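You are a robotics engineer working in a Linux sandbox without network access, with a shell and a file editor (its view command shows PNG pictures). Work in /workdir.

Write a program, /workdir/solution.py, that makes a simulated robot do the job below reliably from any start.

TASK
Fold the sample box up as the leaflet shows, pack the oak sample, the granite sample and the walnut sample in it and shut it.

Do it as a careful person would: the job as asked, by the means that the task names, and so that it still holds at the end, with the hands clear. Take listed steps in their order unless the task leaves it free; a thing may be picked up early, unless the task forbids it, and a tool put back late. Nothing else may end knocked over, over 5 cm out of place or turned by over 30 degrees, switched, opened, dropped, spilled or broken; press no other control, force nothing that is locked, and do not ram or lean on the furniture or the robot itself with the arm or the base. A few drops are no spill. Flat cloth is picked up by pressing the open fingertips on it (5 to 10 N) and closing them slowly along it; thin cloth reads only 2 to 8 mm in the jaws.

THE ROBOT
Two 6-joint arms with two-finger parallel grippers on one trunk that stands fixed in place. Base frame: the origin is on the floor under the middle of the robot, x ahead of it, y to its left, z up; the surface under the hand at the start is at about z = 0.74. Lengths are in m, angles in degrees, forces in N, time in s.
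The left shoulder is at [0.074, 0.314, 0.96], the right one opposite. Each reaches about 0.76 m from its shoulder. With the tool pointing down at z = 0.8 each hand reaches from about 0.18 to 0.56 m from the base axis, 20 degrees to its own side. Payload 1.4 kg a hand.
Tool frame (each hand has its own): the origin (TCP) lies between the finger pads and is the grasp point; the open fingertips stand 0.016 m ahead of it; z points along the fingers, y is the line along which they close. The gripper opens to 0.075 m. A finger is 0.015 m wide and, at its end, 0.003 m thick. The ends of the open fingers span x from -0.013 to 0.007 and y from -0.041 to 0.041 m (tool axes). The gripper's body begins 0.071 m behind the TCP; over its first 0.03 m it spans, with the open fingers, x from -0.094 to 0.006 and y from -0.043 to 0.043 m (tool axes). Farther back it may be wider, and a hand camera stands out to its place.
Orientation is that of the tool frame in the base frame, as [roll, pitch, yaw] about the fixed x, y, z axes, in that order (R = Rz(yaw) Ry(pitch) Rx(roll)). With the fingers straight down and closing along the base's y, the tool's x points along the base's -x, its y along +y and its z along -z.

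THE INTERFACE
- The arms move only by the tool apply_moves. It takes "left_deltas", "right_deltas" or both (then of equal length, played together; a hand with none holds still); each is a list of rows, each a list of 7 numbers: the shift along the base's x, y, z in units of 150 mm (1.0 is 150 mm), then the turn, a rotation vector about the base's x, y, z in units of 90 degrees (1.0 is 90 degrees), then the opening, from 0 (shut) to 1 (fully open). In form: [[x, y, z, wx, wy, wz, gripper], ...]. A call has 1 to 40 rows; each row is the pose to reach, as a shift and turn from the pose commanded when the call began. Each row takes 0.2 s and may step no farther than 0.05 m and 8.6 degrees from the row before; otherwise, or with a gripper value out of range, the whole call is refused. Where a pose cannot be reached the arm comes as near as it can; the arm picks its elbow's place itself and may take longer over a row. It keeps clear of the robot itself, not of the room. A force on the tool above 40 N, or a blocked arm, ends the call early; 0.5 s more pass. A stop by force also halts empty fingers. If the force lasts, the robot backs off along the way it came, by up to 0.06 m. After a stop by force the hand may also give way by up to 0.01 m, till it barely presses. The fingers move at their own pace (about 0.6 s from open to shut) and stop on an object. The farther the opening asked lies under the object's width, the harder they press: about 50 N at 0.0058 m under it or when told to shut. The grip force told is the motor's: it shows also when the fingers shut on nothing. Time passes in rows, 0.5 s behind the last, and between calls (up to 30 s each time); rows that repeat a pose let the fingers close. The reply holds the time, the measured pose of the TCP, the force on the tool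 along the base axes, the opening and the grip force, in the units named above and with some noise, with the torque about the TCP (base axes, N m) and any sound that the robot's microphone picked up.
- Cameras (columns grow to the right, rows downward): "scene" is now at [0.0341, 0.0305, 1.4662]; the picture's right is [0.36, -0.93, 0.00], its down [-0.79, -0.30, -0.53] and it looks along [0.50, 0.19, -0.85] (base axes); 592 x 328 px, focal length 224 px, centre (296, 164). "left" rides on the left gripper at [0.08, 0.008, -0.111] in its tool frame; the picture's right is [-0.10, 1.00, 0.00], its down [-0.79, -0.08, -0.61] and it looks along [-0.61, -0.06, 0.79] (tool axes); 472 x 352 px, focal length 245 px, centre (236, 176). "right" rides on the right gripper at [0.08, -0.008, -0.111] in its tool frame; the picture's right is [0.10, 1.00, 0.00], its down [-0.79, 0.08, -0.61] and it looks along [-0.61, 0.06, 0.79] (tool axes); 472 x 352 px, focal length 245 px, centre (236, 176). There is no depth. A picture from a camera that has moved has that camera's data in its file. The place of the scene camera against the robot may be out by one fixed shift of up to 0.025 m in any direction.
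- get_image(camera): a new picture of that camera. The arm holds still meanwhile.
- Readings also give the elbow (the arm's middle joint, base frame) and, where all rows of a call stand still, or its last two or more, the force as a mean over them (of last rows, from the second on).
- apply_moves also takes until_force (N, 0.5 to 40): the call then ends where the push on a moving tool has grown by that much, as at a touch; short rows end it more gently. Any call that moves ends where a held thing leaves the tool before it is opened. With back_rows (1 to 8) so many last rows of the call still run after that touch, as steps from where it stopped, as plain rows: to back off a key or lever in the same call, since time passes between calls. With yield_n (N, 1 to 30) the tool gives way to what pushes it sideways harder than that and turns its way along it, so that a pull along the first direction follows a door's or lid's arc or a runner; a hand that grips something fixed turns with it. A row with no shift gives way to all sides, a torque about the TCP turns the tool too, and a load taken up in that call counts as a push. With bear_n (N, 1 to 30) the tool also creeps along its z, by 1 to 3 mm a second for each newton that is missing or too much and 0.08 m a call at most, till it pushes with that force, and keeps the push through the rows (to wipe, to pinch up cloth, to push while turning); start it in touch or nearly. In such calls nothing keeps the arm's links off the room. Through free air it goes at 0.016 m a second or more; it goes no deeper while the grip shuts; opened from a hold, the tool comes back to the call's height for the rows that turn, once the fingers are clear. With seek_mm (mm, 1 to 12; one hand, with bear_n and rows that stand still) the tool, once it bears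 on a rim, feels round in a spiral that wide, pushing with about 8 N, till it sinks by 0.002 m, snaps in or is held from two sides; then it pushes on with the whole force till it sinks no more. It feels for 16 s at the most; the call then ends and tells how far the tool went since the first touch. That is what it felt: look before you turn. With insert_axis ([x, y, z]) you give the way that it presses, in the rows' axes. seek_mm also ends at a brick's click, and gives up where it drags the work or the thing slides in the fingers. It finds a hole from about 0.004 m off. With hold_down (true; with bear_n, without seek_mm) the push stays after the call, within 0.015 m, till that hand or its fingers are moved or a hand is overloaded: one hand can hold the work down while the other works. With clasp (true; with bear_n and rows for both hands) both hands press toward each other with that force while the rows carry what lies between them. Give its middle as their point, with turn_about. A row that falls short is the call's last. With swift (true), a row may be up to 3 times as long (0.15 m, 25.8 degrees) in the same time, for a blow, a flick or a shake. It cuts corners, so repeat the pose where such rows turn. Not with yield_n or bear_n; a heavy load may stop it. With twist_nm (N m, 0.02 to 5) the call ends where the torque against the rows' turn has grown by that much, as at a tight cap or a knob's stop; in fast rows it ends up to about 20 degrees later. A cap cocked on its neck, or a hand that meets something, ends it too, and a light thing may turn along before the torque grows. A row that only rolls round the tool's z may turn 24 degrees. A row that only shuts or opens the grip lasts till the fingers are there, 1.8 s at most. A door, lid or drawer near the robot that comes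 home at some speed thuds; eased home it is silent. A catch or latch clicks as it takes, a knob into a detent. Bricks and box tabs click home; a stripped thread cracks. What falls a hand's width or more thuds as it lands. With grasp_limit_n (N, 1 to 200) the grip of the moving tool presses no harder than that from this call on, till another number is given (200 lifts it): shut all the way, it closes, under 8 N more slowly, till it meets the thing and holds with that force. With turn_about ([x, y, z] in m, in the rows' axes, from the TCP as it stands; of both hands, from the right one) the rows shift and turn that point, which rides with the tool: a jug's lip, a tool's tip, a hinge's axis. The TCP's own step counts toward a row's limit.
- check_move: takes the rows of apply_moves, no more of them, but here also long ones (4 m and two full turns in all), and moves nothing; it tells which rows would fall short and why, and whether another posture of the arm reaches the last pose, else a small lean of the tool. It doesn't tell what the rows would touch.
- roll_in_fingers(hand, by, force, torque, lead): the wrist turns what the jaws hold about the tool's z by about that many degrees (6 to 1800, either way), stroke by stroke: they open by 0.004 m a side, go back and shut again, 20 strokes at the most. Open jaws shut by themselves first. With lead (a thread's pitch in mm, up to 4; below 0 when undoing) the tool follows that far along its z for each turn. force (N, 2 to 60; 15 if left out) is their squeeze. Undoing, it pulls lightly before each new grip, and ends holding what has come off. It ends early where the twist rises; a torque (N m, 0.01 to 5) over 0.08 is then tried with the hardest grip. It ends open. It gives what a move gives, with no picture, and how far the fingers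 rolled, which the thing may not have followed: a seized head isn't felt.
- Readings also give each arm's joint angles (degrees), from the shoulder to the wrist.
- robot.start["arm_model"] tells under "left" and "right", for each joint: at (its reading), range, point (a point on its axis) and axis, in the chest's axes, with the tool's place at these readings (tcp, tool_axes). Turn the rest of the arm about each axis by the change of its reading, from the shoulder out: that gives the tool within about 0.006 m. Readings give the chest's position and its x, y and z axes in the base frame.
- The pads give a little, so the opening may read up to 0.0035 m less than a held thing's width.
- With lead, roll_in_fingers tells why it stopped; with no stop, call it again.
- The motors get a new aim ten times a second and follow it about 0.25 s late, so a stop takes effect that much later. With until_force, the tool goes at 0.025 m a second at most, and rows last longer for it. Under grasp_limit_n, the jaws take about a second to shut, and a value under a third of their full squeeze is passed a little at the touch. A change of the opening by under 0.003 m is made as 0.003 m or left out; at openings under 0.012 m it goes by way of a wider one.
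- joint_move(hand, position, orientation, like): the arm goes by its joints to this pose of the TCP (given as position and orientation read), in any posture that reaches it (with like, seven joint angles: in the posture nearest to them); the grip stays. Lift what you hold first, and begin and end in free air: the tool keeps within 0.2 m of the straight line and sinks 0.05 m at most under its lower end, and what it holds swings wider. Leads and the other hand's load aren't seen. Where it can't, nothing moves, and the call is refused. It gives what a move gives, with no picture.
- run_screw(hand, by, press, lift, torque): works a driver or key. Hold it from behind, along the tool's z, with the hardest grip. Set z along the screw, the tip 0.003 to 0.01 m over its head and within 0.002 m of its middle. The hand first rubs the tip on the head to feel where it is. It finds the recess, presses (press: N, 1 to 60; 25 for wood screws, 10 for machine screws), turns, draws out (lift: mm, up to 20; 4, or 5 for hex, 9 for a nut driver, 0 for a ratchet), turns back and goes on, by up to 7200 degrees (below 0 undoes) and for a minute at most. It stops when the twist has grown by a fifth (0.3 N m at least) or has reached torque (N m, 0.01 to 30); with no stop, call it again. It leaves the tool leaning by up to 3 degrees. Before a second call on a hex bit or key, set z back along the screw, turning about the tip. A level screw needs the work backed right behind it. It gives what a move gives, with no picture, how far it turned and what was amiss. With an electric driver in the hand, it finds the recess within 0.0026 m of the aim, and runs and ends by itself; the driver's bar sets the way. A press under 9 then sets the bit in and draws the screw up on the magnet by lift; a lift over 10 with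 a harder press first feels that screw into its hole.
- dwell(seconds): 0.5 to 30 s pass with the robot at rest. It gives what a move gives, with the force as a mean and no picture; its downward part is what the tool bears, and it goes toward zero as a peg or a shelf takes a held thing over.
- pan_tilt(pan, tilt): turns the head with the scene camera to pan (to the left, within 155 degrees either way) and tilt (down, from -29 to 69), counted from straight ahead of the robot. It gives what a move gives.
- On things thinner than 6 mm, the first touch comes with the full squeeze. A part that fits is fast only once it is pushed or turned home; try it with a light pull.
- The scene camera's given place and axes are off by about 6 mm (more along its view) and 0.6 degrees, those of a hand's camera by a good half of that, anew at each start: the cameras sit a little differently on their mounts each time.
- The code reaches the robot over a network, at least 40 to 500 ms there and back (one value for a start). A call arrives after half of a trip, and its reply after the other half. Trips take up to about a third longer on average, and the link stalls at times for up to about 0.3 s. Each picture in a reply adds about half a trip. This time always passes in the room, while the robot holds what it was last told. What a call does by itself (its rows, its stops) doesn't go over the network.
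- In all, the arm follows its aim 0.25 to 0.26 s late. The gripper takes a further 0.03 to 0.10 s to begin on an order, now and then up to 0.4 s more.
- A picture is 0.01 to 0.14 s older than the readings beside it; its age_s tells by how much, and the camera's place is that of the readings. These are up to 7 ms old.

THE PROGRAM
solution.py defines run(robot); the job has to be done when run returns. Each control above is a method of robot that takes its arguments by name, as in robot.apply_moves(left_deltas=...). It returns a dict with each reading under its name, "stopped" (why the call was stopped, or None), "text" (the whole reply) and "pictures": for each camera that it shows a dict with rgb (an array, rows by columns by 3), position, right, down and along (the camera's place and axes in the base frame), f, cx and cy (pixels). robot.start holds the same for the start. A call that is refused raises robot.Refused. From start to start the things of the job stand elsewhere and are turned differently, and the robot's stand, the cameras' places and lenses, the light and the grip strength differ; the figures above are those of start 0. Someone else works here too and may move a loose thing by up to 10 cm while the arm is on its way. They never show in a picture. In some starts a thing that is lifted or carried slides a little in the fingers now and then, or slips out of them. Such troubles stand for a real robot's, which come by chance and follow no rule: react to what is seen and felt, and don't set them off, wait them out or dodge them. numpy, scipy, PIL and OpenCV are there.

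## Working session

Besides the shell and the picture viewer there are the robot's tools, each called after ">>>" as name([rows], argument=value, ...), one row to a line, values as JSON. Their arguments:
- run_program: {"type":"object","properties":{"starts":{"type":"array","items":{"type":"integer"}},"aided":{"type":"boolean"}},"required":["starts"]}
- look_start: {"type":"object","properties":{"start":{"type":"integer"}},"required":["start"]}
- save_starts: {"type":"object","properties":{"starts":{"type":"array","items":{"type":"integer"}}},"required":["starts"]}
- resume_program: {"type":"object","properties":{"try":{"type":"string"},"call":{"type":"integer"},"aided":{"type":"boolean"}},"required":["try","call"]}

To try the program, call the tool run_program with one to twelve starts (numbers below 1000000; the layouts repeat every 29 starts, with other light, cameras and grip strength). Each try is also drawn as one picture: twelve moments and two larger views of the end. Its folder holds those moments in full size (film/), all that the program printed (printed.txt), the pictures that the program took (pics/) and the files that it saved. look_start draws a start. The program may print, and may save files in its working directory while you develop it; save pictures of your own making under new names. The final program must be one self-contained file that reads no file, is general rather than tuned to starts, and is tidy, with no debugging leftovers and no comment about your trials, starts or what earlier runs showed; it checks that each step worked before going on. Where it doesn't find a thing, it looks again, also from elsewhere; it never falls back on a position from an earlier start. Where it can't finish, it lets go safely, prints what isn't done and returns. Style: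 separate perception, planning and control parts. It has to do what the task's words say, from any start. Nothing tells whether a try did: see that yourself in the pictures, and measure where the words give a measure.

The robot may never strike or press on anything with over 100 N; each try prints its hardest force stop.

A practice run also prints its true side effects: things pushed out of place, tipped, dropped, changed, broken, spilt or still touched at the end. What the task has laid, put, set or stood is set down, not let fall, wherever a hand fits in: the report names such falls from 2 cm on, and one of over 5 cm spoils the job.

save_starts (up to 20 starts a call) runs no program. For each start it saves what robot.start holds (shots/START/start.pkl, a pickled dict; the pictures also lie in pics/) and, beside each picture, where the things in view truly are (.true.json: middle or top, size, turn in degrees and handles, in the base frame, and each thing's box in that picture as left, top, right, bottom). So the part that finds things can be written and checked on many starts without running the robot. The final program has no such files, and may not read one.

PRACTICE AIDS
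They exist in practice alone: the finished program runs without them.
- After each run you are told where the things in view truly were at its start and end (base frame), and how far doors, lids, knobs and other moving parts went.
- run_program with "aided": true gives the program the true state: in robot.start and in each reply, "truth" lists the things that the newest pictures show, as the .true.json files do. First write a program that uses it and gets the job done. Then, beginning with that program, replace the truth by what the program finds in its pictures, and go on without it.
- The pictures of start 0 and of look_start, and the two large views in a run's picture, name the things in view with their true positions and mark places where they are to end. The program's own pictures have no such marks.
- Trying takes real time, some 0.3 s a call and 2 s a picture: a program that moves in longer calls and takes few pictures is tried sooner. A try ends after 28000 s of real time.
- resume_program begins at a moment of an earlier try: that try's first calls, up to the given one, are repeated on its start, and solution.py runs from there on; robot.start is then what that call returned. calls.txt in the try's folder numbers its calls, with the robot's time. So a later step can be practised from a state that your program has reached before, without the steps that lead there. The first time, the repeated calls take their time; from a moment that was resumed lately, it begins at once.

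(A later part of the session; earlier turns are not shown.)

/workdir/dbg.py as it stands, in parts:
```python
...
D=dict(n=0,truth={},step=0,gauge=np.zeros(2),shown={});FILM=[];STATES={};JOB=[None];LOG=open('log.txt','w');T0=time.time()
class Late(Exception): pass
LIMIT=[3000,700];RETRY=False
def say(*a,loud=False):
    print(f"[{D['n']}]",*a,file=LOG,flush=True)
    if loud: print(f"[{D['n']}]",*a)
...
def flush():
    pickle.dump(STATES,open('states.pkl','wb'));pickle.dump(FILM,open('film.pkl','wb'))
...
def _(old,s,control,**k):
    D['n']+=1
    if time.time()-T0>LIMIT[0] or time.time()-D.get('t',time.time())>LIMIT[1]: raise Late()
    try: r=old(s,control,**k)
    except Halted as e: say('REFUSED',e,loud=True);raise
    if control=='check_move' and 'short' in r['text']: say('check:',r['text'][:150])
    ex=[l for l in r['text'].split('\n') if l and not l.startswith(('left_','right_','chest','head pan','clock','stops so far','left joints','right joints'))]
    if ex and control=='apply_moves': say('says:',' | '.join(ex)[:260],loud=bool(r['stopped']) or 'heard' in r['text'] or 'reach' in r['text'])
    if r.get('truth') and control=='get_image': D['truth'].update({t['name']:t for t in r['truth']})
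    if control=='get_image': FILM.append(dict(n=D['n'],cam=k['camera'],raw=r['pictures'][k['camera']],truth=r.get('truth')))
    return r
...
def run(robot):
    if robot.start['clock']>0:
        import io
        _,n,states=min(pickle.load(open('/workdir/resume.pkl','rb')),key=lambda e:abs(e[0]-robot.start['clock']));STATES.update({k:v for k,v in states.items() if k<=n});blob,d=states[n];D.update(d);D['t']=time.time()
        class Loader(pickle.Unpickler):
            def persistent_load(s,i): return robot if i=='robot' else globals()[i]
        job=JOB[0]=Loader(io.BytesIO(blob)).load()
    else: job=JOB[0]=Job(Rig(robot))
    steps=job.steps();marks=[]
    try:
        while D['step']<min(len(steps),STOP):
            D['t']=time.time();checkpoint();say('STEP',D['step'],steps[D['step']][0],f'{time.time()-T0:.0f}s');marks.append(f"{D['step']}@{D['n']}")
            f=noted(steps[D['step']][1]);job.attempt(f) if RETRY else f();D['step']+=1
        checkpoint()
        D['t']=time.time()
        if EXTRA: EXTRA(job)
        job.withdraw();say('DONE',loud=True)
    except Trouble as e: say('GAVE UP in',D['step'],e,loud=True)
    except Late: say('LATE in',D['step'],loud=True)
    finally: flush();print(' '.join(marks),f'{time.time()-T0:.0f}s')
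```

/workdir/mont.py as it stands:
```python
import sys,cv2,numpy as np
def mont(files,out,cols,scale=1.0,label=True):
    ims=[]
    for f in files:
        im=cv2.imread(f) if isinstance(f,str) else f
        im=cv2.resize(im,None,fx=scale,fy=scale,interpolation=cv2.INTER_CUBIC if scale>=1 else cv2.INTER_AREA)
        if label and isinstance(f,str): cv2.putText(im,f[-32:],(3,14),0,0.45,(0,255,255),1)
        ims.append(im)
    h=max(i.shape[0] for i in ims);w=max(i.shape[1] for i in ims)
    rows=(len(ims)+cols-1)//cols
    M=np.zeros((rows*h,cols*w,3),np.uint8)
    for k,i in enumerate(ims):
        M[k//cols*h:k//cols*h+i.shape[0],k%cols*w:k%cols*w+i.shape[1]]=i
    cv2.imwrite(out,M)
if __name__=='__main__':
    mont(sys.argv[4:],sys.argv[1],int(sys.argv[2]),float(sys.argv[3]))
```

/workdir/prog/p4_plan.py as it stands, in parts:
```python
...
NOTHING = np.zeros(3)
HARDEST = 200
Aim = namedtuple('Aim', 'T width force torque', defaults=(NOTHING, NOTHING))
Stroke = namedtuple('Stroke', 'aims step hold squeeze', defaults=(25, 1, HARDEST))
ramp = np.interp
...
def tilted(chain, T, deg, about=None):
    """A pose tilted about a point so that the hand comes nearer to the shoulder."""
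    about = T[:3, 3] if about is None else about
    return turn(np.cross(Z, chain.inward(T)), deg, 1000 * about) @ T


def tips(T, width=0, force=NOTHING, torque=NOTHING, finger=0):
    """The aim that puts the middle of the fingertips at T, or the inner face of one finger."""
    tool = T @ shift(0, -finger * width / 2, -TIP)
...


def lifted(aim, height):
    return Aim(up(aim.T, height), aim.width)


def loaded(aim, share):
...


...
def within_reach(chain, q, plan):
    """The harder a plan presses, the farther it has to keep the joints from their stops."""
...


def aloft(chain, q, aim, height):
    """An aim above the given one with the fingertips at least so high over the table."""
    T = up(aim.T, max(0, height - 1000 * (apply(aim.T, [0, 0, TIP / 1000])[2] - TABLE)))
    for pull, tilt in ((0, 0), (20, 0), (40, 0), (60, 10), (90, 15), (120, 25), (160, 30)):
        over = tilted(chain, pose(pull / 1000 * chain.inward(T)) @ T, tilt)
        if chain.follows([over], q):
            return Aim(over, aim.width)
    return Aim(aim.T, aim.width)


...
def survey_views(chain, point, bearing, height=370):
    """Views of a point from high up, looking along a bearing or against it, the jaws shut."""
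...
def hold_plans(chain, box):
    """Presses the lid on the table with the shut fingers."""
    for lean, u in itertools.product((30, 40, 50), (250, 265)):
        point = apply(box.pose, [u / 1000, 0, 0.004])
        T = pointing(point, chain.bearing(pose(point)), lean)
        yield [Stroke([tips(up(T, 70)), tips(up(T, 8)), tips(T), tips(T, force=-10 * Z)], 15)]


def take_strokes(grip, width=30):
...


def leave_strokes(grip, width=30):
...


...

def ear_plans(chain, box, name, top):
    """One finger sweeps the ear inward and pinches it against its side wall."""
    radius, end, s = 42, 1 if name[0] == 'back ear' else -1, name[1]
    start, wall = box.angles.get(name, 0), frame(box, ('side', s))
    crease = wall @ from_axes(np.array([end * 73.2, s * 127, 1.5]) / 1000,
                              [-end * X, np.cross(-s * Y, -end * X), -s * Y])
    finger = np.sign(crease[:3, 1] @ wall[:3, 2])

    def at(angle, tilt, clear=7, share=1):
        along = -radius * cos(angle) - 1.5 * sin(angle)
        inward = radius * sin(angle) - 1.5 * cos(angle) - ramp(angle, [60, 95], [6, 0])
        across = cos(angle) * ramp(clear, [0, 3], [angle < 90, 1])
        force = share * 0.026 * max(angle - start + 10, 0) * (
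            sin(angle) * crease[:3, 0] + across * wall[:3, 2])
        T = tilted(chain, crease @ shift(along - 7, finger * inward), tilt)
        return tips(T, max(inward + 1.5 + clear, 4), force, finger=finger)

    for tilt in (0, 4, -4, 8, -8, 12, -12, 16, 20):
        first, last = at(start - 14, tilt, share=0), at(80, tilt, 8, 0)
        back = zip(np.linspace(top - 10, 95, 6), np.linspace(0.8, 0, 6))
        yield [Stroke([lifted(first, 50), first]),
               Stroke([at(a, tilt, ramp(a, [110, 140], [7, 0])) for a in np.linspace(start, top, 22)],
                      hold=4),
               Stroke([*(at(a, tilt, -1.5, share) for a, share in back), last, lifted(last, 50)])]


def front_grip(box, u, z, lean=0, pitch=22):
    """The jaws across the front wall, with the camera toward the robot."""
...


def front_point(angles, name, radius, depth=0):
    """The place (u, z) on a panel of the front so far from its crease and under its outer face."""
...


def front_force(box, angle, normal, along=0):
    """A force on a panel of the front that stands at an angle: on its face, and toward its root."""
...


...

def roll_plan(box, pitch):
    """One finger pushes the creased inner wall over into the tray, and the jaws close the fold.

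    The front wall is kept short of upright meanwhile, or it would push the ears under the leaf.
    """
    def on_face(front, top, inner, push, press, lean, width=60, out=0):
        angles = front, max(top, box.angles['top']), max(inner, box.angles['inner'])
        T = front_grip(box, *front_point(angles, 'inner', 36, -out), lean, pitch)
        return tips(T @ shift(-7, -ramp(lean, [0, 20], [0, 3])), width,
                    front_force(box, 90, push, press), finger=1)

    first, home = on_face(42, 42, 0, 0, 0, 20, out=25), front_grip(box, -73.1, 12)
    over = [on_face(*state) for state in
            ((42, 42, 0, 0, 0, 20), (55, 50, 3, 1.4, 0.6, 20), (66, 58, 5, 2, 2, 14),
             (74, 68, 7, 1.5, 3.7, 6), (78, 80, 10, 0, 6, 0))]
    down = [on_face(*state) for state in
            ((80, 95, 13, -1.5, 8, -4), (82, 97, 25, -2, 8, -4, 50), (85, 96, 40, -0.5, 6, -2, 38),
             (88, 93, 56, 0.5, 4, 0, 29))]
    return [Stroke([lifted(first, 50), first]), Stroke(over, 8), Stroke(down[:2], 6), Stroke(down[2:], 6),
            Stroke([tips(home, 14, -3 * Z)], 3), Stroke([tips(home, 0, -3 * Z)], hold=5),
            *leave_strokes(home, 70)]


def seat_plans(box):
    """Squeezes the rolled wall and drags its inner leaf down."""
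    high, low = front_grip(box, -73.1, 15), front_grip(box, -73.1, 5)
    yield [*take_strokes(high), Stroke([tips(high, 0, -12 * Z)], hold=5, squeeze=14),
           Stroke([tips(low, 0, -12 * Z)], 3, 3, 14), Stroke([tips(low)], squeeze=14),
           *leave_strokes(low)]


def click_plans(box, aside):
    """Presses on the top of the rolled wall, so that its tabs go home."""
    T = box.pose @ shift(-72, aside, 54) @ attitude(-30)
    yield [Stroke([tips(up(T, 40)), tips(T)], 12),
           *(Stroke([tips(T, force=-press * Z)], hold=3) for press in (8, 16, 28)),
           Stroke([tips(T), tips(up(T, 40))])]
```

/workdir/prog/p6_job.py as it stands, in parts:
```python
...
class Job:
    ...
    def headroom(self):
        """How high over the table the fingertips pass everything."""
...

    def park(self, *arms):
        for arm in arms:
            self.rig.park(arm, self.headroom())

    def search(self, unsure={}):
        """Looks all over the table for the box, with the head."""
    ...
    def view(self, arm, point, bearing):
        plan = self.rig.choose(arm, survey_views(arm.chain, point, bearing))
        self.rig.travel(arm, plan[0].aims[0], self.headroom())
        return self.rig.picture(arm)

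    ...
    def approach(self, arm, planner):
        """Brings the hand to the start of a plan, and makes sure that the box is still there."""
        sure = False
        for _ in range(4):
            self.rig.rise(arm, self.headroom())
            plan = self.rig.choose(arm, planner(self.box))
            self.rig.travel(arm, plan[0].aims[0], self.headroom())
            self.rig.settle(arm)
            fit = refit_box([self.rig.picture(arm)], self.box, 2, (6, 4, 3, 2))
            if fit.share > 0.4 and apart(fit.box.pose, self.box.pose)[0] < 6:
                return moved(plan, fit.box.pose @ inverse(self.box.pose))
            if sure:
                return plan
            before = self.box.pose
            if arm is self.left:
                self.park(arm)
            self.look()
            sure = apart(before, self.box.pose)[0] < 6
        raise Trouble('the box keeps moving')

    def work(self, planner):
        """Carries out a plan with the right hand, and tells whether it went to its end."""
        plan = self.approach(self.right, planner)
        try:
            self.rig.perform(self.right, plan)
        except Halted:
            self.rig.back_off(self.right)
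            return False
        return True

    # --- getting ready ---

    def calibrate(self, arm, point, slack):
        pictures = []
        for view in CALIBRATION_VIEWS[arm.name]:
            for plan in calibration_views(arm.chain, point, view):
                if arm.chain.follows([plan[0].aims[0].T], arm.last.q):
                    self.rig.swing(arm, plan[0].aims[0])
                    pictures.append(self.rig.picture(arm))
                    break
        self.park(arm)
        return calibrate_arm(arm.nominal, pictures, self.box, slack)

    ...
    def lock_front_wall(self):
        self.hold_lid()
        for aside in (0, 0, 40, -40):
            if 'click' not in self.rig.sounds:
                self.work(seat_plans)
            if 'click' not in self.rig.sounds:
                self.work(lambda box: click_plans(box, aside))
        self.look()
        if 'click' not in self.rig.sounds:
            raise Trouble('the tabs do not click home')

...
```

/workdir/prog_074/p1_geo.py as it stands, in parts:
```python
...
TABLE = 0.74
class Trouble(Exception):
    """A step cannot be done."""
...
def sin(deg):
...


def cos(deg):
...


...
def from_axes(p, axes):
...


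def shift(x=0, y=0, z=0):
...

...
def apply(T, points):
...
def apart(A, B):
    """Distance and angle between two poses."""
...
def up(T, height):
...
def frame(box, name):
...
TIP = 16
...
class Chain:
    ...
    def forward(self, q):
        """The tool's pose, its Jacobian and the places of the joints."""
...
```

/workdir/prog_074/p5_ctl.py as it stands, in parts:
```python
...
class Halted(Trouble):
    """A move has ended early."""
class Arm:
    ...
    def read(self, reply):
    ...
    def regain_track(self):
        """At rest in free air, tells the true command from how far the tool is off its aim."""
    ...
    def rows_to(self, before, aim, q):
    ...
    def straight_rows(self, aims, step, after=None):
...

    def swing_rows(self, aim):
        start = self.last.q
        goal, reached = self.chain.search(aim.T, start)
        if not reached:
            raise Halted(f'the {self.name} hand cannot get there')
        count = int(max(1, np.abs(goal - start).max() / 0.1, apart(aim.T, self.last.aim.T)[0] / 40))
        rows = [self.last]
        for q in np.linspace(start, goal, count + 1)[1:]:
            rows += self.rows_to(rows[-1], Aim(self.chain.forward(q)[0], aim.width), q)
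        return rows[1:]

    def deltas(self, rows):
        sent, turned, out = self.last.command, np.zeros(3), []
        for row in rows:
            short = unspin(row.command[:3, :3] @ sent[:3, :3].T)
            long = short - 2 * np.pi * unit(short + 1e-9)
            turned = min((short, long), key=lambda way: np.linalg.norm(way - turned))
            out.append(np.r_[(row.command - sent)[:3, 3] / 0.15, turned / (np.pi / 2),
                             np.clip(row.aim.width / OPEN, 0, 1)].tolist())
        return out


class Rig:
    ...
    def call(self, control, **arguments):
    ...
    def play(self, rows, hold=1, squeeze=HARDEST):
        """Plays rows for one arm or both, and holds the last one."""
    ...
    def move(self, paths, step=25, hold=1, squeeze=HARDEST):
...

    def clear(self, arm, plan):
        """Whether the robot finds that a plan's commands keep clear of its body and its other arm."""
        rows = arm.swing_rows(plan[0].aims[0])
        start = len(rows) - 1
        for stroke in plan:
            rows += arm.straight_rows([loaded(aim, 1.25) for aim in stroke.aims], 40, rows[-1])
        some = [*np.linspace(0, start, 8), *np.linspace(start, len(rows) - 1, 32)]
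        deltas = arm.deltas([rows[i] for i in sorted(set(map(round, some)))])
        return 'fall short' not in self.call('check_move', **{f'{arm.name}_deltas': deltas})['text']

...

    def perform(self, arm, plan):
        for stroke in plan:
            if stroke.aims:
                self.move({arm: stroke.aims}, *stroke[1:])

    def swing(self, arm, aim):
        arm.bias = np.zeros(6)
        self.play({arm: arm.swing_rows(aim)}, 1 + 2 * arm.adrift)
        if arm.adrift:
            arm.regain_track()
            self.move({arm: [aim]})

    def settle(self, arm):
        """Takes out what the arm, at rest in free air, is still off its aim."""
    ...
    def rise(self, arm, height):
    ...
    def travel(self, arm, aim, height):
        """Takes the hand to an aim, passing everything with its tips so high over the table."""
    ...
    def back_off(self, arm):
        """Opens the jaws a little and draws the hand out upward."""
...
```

```bash
cd /workdir; python3 - <<'P'
s=open('prog/p4_plan.py').read()
a=s.index('def roll_plan(');b=s.index('def click_plans(')
new='''def roll_plan(box, pitch):
    """One finger pushes the creased inner wall over into the tray, and the jaws close the fold.

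    The front wall has to stand upright against the ears, no more and no less, by the time the
    inner wall comes down on them. The outer finger keeps it there.
    """
    def on_face(front, top, inner, radius, push, press, lean, gap=0, out=0):
        angles = front, max(top, box.angles['top']), max(inner, box.angles['inner'])
        u, z = front_point(angles, 'inner', radius, -out)
        T = front_grip(box, u, z, lean, pitch) @ shift(-7, -ramp(lean, [0, 20], [0, 3]))
        width = min((u + 78.5 + gap) / cos(lean) - ramp(lean, [0, 20], [0, 3]), 60)
        return tips(T, width, front_force(box, 90, push, press), finger=1)

    first, high = on_face(42, 42, 0, 29, 0, 0, 22, 150, 25), front_grip(box, -73.1, 16)
    over = [on_face(*state) for state in (
        (42, 42, 0, 29, 0, 0, 22, 150), (58, 46, 2, 29, 2.2, 0.2, 20, 100),
        (74, 53, 4, 29, 3.2, 1, 20, 60), (88, 61, 6, 30, 3.7, 2.1, 20, 24),
        (90, 68, 8, 32, 2.8, 3.7, 18, 12), (90, 78, 10, 33, 1.6, 6, 14, 3))]
    down = [on_face(*state) for state in (
        (90, 88, 13, 34, 0.7, 8, 10), (90, 96, 22, 35, 0.5, 9, 6), (90, 96, 40, 36, 1, 8, 3),
        (90, 94, 58, 36, 1.5, 5, 0))]
    return [Stroke([lifted(first, 50), first]), Stroke(over[:4], 8), Stroke(over[4:], 6),
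            Stroke(down[:2], 6), Stroke(down[2:], 6),
            Stroke([tips(high, 12, -3 * Z), tips(high, 0, -3 * Z)], 4, 4), *seat_strokes(box)]


def seat_strokes(box):
    """With the rolled wall in the jaws, lets them slide down it, so that the tabs find their slots."""
    high, low = front_grip(box, -73.1, 16), front_grip(box, -73.1, 5)
    return [Stroke([tips(high, 0, -14 * Z)] * 4 + [tips(low, 0, -14 * Z)] * 3 + [tips(low)], 4, 1, 14),
            *leave_strokes(low, 70)]


def seat_plans(box):
    yield take_strokes(front_grip(box, -73.1, 16), 50) + seat_strokes(box)


'''
s=s[:a]+new+s[b:]
s=s.replace("""itertools.product((30, 40, 50), (250, 265)):""","""itertools.product((30, 40, 50), (225, 245, 265)):""").replace("tips(T, force=-10 * Z)], 15)]","tips(T, force=-15 * Z)], 15)]")
a=s.index('def ear_plans(');b=s.index('    for tilt in (0, 4, -4')
new='''def ear_plans(chain, box, name, top):
    """One finger sweeps the ear inward and pinches it against its side wall.

    At first the finger slides toward the crease, so that its push does not turn the box.
    """
    end, s = 1 if name[0] == 'back ear' else -1, name[1]
    start, wall = box.angles.get(name, 0), frame(box, ('side', s))
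    crease = wall @ from_axes(np.array([end * 73.2, s * 127, 1.5]) / 1000,
                              [-end * X, np.cross(-s * Y, -end * X), -s * Y])
    finger = np.sign(crease[:3, 1] @ wall[:3, 2])

    def at(angle, tilt, clear=7, share=1):
        radius = ramp(angle, [0, 70, 110], [52, 38, 42])
        along = -radius * cos(angle) - 1.5 * sin(angle)
        inward = radius * sin(angle) - 1.5 * cos(angle) - ramp(angle, [60, 95], [6, 0])
        across = cos(angle) * ramp(clear, [0, 3], [angle < 90, 1])
        drag = ramp(angle - start, [0, 20, 70, 100], [0, 1.2, 1, 0])
        force = share * 0.026 * max(angle - start + 10, 0) * (
            sin(angle) * crease[:3, 0] + across * wall[:3, 2])
        force += share * drag * (cos(angle) * crease[:3, 0] - sin(angle) * wall[:3, 2])
        T = tilted(chain, crease @ shift(along - ramp(angle, [0, 70], [0, 7]), finger * inward), tilt)
        return tips(T, max(inward + 1.5 + clear, 4), force, finger=finger)

'''
s=s[:a]+new+s[b:]
open('prog/p4_plan.py','w').write(s)

s=open('prog/p5_ctl.py').read()
a=s.index('    def swing_rows(');b=s.index('    def deltas(')
s=s[:a]+'''    def swing_rows(self, aim, after):
        goal, reached = self.chain.search(aim.T, after.q)
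        if not reached:
            raise Halted(f'the {self.name} hand cannot get there')
        count = int(max(1, np.abs(goal - after.q).max() / 0.1, apart(aim.T, after.aim.T)[0] / 40))
        rows = [after]
        for s in np.arange(1, count + 1) / count:
            q, width = after.q + s * (goal - after.q), ramp(s, [0.2, 0.8], [after.aim.width, aim.width])
            rows += self.rows_to(rows[-1], Aim(self.chain.forward(q)[0], width), q)
        return rows[1:]

    def route_rows(self, aim, height):
        """The way to an aim on which the fingertips pass everything so high over the table."""
        self.bias = np.zeros(6)
        rows = self.straight_rows([aloft(self.chain, self.last.q, self.last.aim, height)], 40)
        rows += self.swing_rows(aloft(self.chain, rows[-1].q, aim, height), rows[-1])
        return rows + self.straight_rows([aim], 15, rows[-1])

    def trim(self):
        """At rest in free air, learns how far the arm is still off its aim."""
        self.bias = self.bias + self.last.q - self.q

'''+s[b:]
a=s.index('    def clear(');b=s.index('    def perform(')
s=s[:a]+'''    def clear(self, arm, plan, height):
        """Whether the robot finds that a plan's commands keep clear of its body and its other arm."""
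        rows = arm.route_rows(plan[0].aims[0], height)
        start = len(rows) - 1
        for stroke in plan:
            rows += arm.straight_rows([loaded(aim, 1.25) for aim in stroke.aims], 40, rows[-1])
        some = [*np.linspace(0, start, 10), *np.linspace(start, len(rows) - 1, 30)]
        deltas = arm.deltas([rows[i] for i in sorted(set(map(round, some)))])
        return 'fall short' not in self.call('check_move', **{f'{arm.name}_deltas': deltas})['text']

    def choose(self, arm, plans, height=0):
        """The first plan that the arm can get to and carry out."""
        for plan in plans:
            if within_reach(arm.chain, arm.last.q, plan) and self.clear(arm, plan, height):
                return plan
        raise Trouble(f'the {arm.name} hand cannot get there')

'''+s[b:]
a=s.index('    def swing(self');b=s.index('    def park(')
s=s[:a]+'''    def travel(self, arm, aim, height=0):
        self.play({arm: arm.route_rows(aim, height)}, 1 + 2 * arm.adrift)
        if arm.adrift:
            arm.regain_track()
            self.move({arm: [aim]})

'''+s[b:]
open('prog/p5_ctl.py','w').write(s)

s=open('prog/p6_job.py').read()
s=s.replace("""        plan = self.rig.choose(arm, survey_views(arm.chain, point, bearing))
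""","""        plan = self.rig.choose(arm, survey_views(arm.chain, point, bearing), self.headroom())
""")
s=s.replace("""            self.rig.rise(arm, self.headroom())
            plan = self.rig.choose(arm, planner(self.box))
            self.rig.travel(arm, plan[0].aims[0], self.headroom())
            self.rig.settle(arm)
""","""            plan = self.rig.choose(arm, planner(self.box), self.headroom())
            hover = plan[0].aims[0]
            self.rig.travel(arm, hover, max(self.headroom(), tip_height(hover) + 30))
            arm.trim()
""")
s=s.replace("self.rig.swing(arm, plan[0].aims[0])","self.rig.travel(arm, plan[0].aims[0])")
s=s.replace("""        except Halted:
            self.rig.back_off(self.right)
            return False
""","""        except Halted:
            self.rig.back_off(self.right)
            if self.holding:
                self.rig.move({self.left: [self.left.last.aim._replace(force=HOLD)]})
            return False
""")
s=s.replace("""        for aside in (0, 0, 40, -40):
            if 'click' not in self.rig.sounds:
                self.work(seat_plans)
            if 'click' not in self.rig.sounds:
                self.work(lambda box: click_plans(box, aside))
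""","""        for count, aside in enumerate((0, 0, 40, -40)):
            if count and 'click' not in self.rig.sounds:
                self.work(seat_plans)
            if 'click' not in self.rig.sounds:
                self.work(lambda box: click_plans(box, aside))
""")
open('prog/p6_job.py','w').write(s)
s=open('prog/p4_plan.py').read()
s=s.replace("tips(T, force=-15 * Z)], 15)]","tips(T, force=HOLD)], 15)]").replace("HARDEST = 200\n","HARDEST = 200\nHOLD = -15 * Z\n")
s=s.replace('''def aloft(chain, q, aim, height):
    """An aim above the given one with the fingertips at least so high over the table."""
    T = up(aim.T, max(0, height - 1000 * (apply(aim.T, [0, 0, TIP / 1000])[2] - TABLE)))
''','''def tip_height(aim):
    return 1000 * (apply(aim.T, [0, 0, TIP / 1000])[2] - TABLE)


def aloft(chain, q, aim, height):
    """An aim above the given one with the fingertips at least so high over the table."""
    T = up(aim.T, max(0, height - tip_height(aim)))
''')
open('prog/p4_plan.py','w').write(s)
s=open('dbg.py').read()
s=s.replace("    try: r=old(s,control,**k)\n","    t1=time.time()\n    try: r=old(s,control,**k)\n")
s=s.replace("    if control=='check_move' and","    c=COST.setdefault(control,[0,0]);c[0]+=1;c[1]=round(c[1]+time.time()-t1,1)\n    if control=='check_move' and")
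s=s.replace("class Late(","COST={}\nclass Late(")
s=s.replace("finally: flush();","finally: flush();say(COST);")
open('dbg.py','w').write(s)
P
python3 v/t10.py | sed 's/array//g' | sed -n '/start17 roll/,$p'; grep -n "rise(\|settle(\|swing(" prog/*.py dbg.py
```

```text
074_start17 roll_plan 0
    [([-201.1,   97.5]), ([-145.4,  120. ])] 60 dir [ 3.5 -3.7 -8.6] F [0. 0. 0.] M [0. 0. 0.]
    [([-201.1,   47.5]), ([-145.4,   70. ])] 60 dir [ 3.5 -3.7 -8.6] F [0. 0. 0.] M [0. 0. 0.]
    [([-201.1,   47.5]), ([-145.4,   70. ])] 60 dir [ 3.5 -3.7 -8.6] F [0. 0. 0.] M [0. 0. 0.]

    [([-176.1,   48.8]), ([-120.5,   71.3])] 60 dir [ 3.5 -3.7 -8.6] F [0. 0. 0.] M [0. 0. 0.]
    [([-153.9,   58.8]), ([-97.5,  79.3])] 60 dir [ 3.2 -3.7 -8.7] F [ 2.2 -0.  -0.2] M [ 0.  -0.   0.1]
    [([-128.1,   57.9]), ([-71.8,  78.4])] 60 dir [ 3.2 -3.7 -8.7] F [ 3.2 -0.  -1. ] M [0.1 0.2 0.2]
    [([-103.4,   49.9]), ([-49.5,  69.5])] 57 dir [ 3.2 -3.7 -8.7] F [ 3.7 -0.  -2.1] M [0.1 0.5 0.2]
    [([-103.4,   49.9]), ([-49.5,  69.5])] 57 dir [ 3.2 -3.7 -8.7] F [ 3.7 -0.  -2.1] M [0.1 0.5 0.2]

    [([-91.3,  48.1]), ([-42.8,  63.9])] 51 dir [ 2.9 -3.5 -8.9] F [ 2.8  0.  -3.7] M [0.2 0.9 0.2]
    [([-82. ,  45.6]), ([-39.5,  56.2])] 44 dir [ 2.3 -3.1 -9.2] F [ 1.6 -0.  -6. ] M [0.3 1.3 0.1]
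    [([-82. ,  45.6]), ([-39.5,  56.2])] 44 dir [ 2.3 -3.1 -9.2] F [ 1.6 -0.  -6. ] M [0.3 1.3 0.1]

    [([-78.8,  40.1]), ([-37.8,  47.3])] 42 dir [ 1.7 -2.6 -9.5] F [ 0.7 -0.  -8. ] M [0.3 1.8 0. ]
    [([-78.7,  32. ]), ([-39.2,  36.2])] 40 dir [ 1.  -2.1 -9.7] F [ 0.5  0.  -9. ] M [0.3 1.9 0. ]
    [([-78.7,  32. ]), ([-39.2,  36.2])] 40 dir [ 1.  -2.1 -9.7] F [ 0.5  0.  -9. ] M [0.3 1.9 0. ]

    [([-78.6,  24.4]), ([-44.2,  26.2])] 34 dir [ 0.5 -1.8 -9.8] F [ 1. -0. -8.] M [0.2 1.3 0. ]
    [([-78.5,  20. ]), ([-51.5,  20. ])] 27 dir [ 0.  -1.4 -9.9] F [ 1.5 -0.  -5. ] M [0.1 0.4 0. ]
    [([-78.5,  20. ]), ([-51.5,  20. ])] 27 dir [ 0.  -1.4 -9.9] F [ 1.5 -0.  -5. ] M [0.1 0.4 0. ]

    [([-79.1,  16. ]), ([-67.1,  16. ])] 12 dir [ 0.  -1.4 -9.9] F [ 0.  0. -3.] M [ 0.1 -0.   0. ]
    [([-73.1,  16. ]), ([-73.1,  16. ])] 0 dir [ 0.  -1.4 -9.9] F [ 0.  0. -3.] M [ 0.1 -0.   0. ]
    [([-73.1,  16. ]), ([-73.1,  16. ])] 0 dir [ 0.  -1.4 -9.9] F [ 0.  0. -3.] M [ 0.1 -0.   0. ]

    [([-73.1,  16. ]), ([-73.1,  16. ])] 0 dir [ 0.  -1.4 -9.9] F [  0.   0. -14.] M [ 0.3 -0.   0. ]
    [([-73.1,  16. ]), ([-73.1,  16. ])] 0 dir [ 0.  -1.4 -9.9] F [  0.   0. -14.] M [ 0.3 -0.   0. ]
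    [([-73.1,  16. ]), ([-73.1,  16. ])] 0 dir [ 0.  -1.4 -9.9] F [  0.   0. -14.] M [ 0.3 -0.   0. ]
    [([-73.1,  16. ]), ([-73.1,  16. ])] 0 dir [ 0.  -1.4 -9.9] F [  0.   0. -14.] M [ 0.3 -0.   0. ]
    [([-73.1,   5. ]), ([-73.1,   5. ])] 0 dir [ 0.  -1.4 -9.9] F [  0.   0. -14.] M [ 0.3 -0.   0. ]
    [([-73.1,   5. ]), ([-73.1,   5. ])] 0 dir [ 0.  -1.4 -9.9] F [  0.   0. -14.] M [ 0.3 -0.   0. ]
    [([-73.1,   5. ]), ([-73.1,   5. ])] 0 dir [ 0.  -1.4 -9.9] F [  0.   0. -14.] M [ 0.3 -0.   0. ]
    [([-73.1,   5. ]), ([-73.1,   5. ])] 0 dir [ 0.  -1.4 -9.9] F [0. 0. 0.] M [0. 0. 0.]
    [([-73.1,   5. ]), ([-73.1,   5. ])] 0 dir [ 0.  -1.4 -9.9] F [0. 0. 0.] M [0. 0. 0.]

    [([-81.9,   5. ]), ([-64.3,   5. ])] 18 dir [ 0.  -1.4 -9.9] F [0. 0. 0.] M [0. 0. 0.]
    [([-90.6,   5. ]), ([-55.6,   5. ])] 35 dir [ 0.  -1.4 -9.9] F [0. 0. 0.] M [0. 0. 0.]
    [([-99.3,   5. ]), ([-46.9,   5. ])] 52 dir [ 0.  -1.4 -9.9] F [0. 0. 0.] M [0. 0. 0.]
    [([-108.1,    5. ]), ([-38.1,   5. ])] 70 dir [ 0.  -1.4 -9.9] F [0. 0. 0.] M [0. 0. 0.]
    [([-108.1,    5. ]), ([-38.1,   5. ])] 70 dir [ 0.  -1.4 -9.9] F [0. 0. 0.] M [0. 0. 0.]

    [([-108.1,   64.4]), ([-38.1,  64.4])] 70 dir [ 0.  -1.4 -9.9] F [0. 0. 0.] M [0. 0. 0.]
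    [([-108.1,   64.4]), ([-38.1,  64.4])] 70 dir [ 0.  -1.4 -9.9] F [0. 0. 0.] M [0. 0. 0.]

074_start5 raise_plan 0
074_start5 roll_plan 0
```

```bash
cd /workdir; ls; wc -l prog/*.py dbg.py; cat mk.sh rs.sh last.sh; ls runs | tail -5
```

```text
__pycache__
dbg.py
exp
last.sh
mk.sh
mont.py
pics
prog
prog_074
resume.pkl
rs.sh
runs
shots
solution.py
src
start0
tab.py
v
  289 prog/p1_geo.py
  383 prog/p2_see.py
  415 prog/p4_plan.py
  221 prog/p5_ctl.py
  319 prog/p6_job.py
  135 dbg.py
 1762 total
#!/bin/bash
# mk.sh [final | python lines appended after the practice layer]
cd /workdir
if [ "$1" = final ]; then cat prog/p*.py > solution.py; else cat prog/p*.py dbg.py > solution.py; for l in "$@"; do if [ -f "$l" ]; then cat "$l"; else echo "$l"; fi >> solution.py; done; fi
python3 -m py_compile solution.py
#!/bin/bash
# rs.sh run call [run call ...]
cd /workdir; python3 - "$@" <<'P'
import pickle,glob,sys
out=[]
for r,n in zip(sys.argv[1::2],map(int,sys.argv[2::2])):
    d=glob.glob(f'runs/{r}*')[0];m=pickle.load(open(d+'/states.pkl','rb'));assert n in m,sorted(m)
    t=[float(l.split()[1]) for l in open(d+'/calls.txt') if l.split()[0]==str(n)][0];out.append((t,n,m))
pickle.dump(out,open('resume.pkl','wb'))
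P
#!/bin/bash
# montage of the pictures of the last run: last.sh cols scale [skip]
cd /workdir; R=${RUN:-$(ls -d runs/* | tail -1)}; echo $R
python3 - <<P
import glob,cv2,numpy as np
from mont import mont
fs=[f for f in sorted(glob.glob('$R/pics/*.png')) if not f.split('/')[-1].startswith('000')]
fs=fs[${3:-0}:][:${4:-12}]
ims=[]
for f in fs:
    i=cv2.imread(f)
    if 'scene' not in f: i=i[::-1,::-1]
    else: i=i[:,60:532]
    i=(255*(i/255.)**0.75).astype('u1').copy()
    cv2.putText(i,f.split('/')[-1][:-4],(3,14),0,0.5,(0,255,255),1);ims.append(i)
mont(ims,'v/a.png',${1:-3},${2:-1.2})
P
073_start2
074_start17
074_start5
075_start17
076_start17
```

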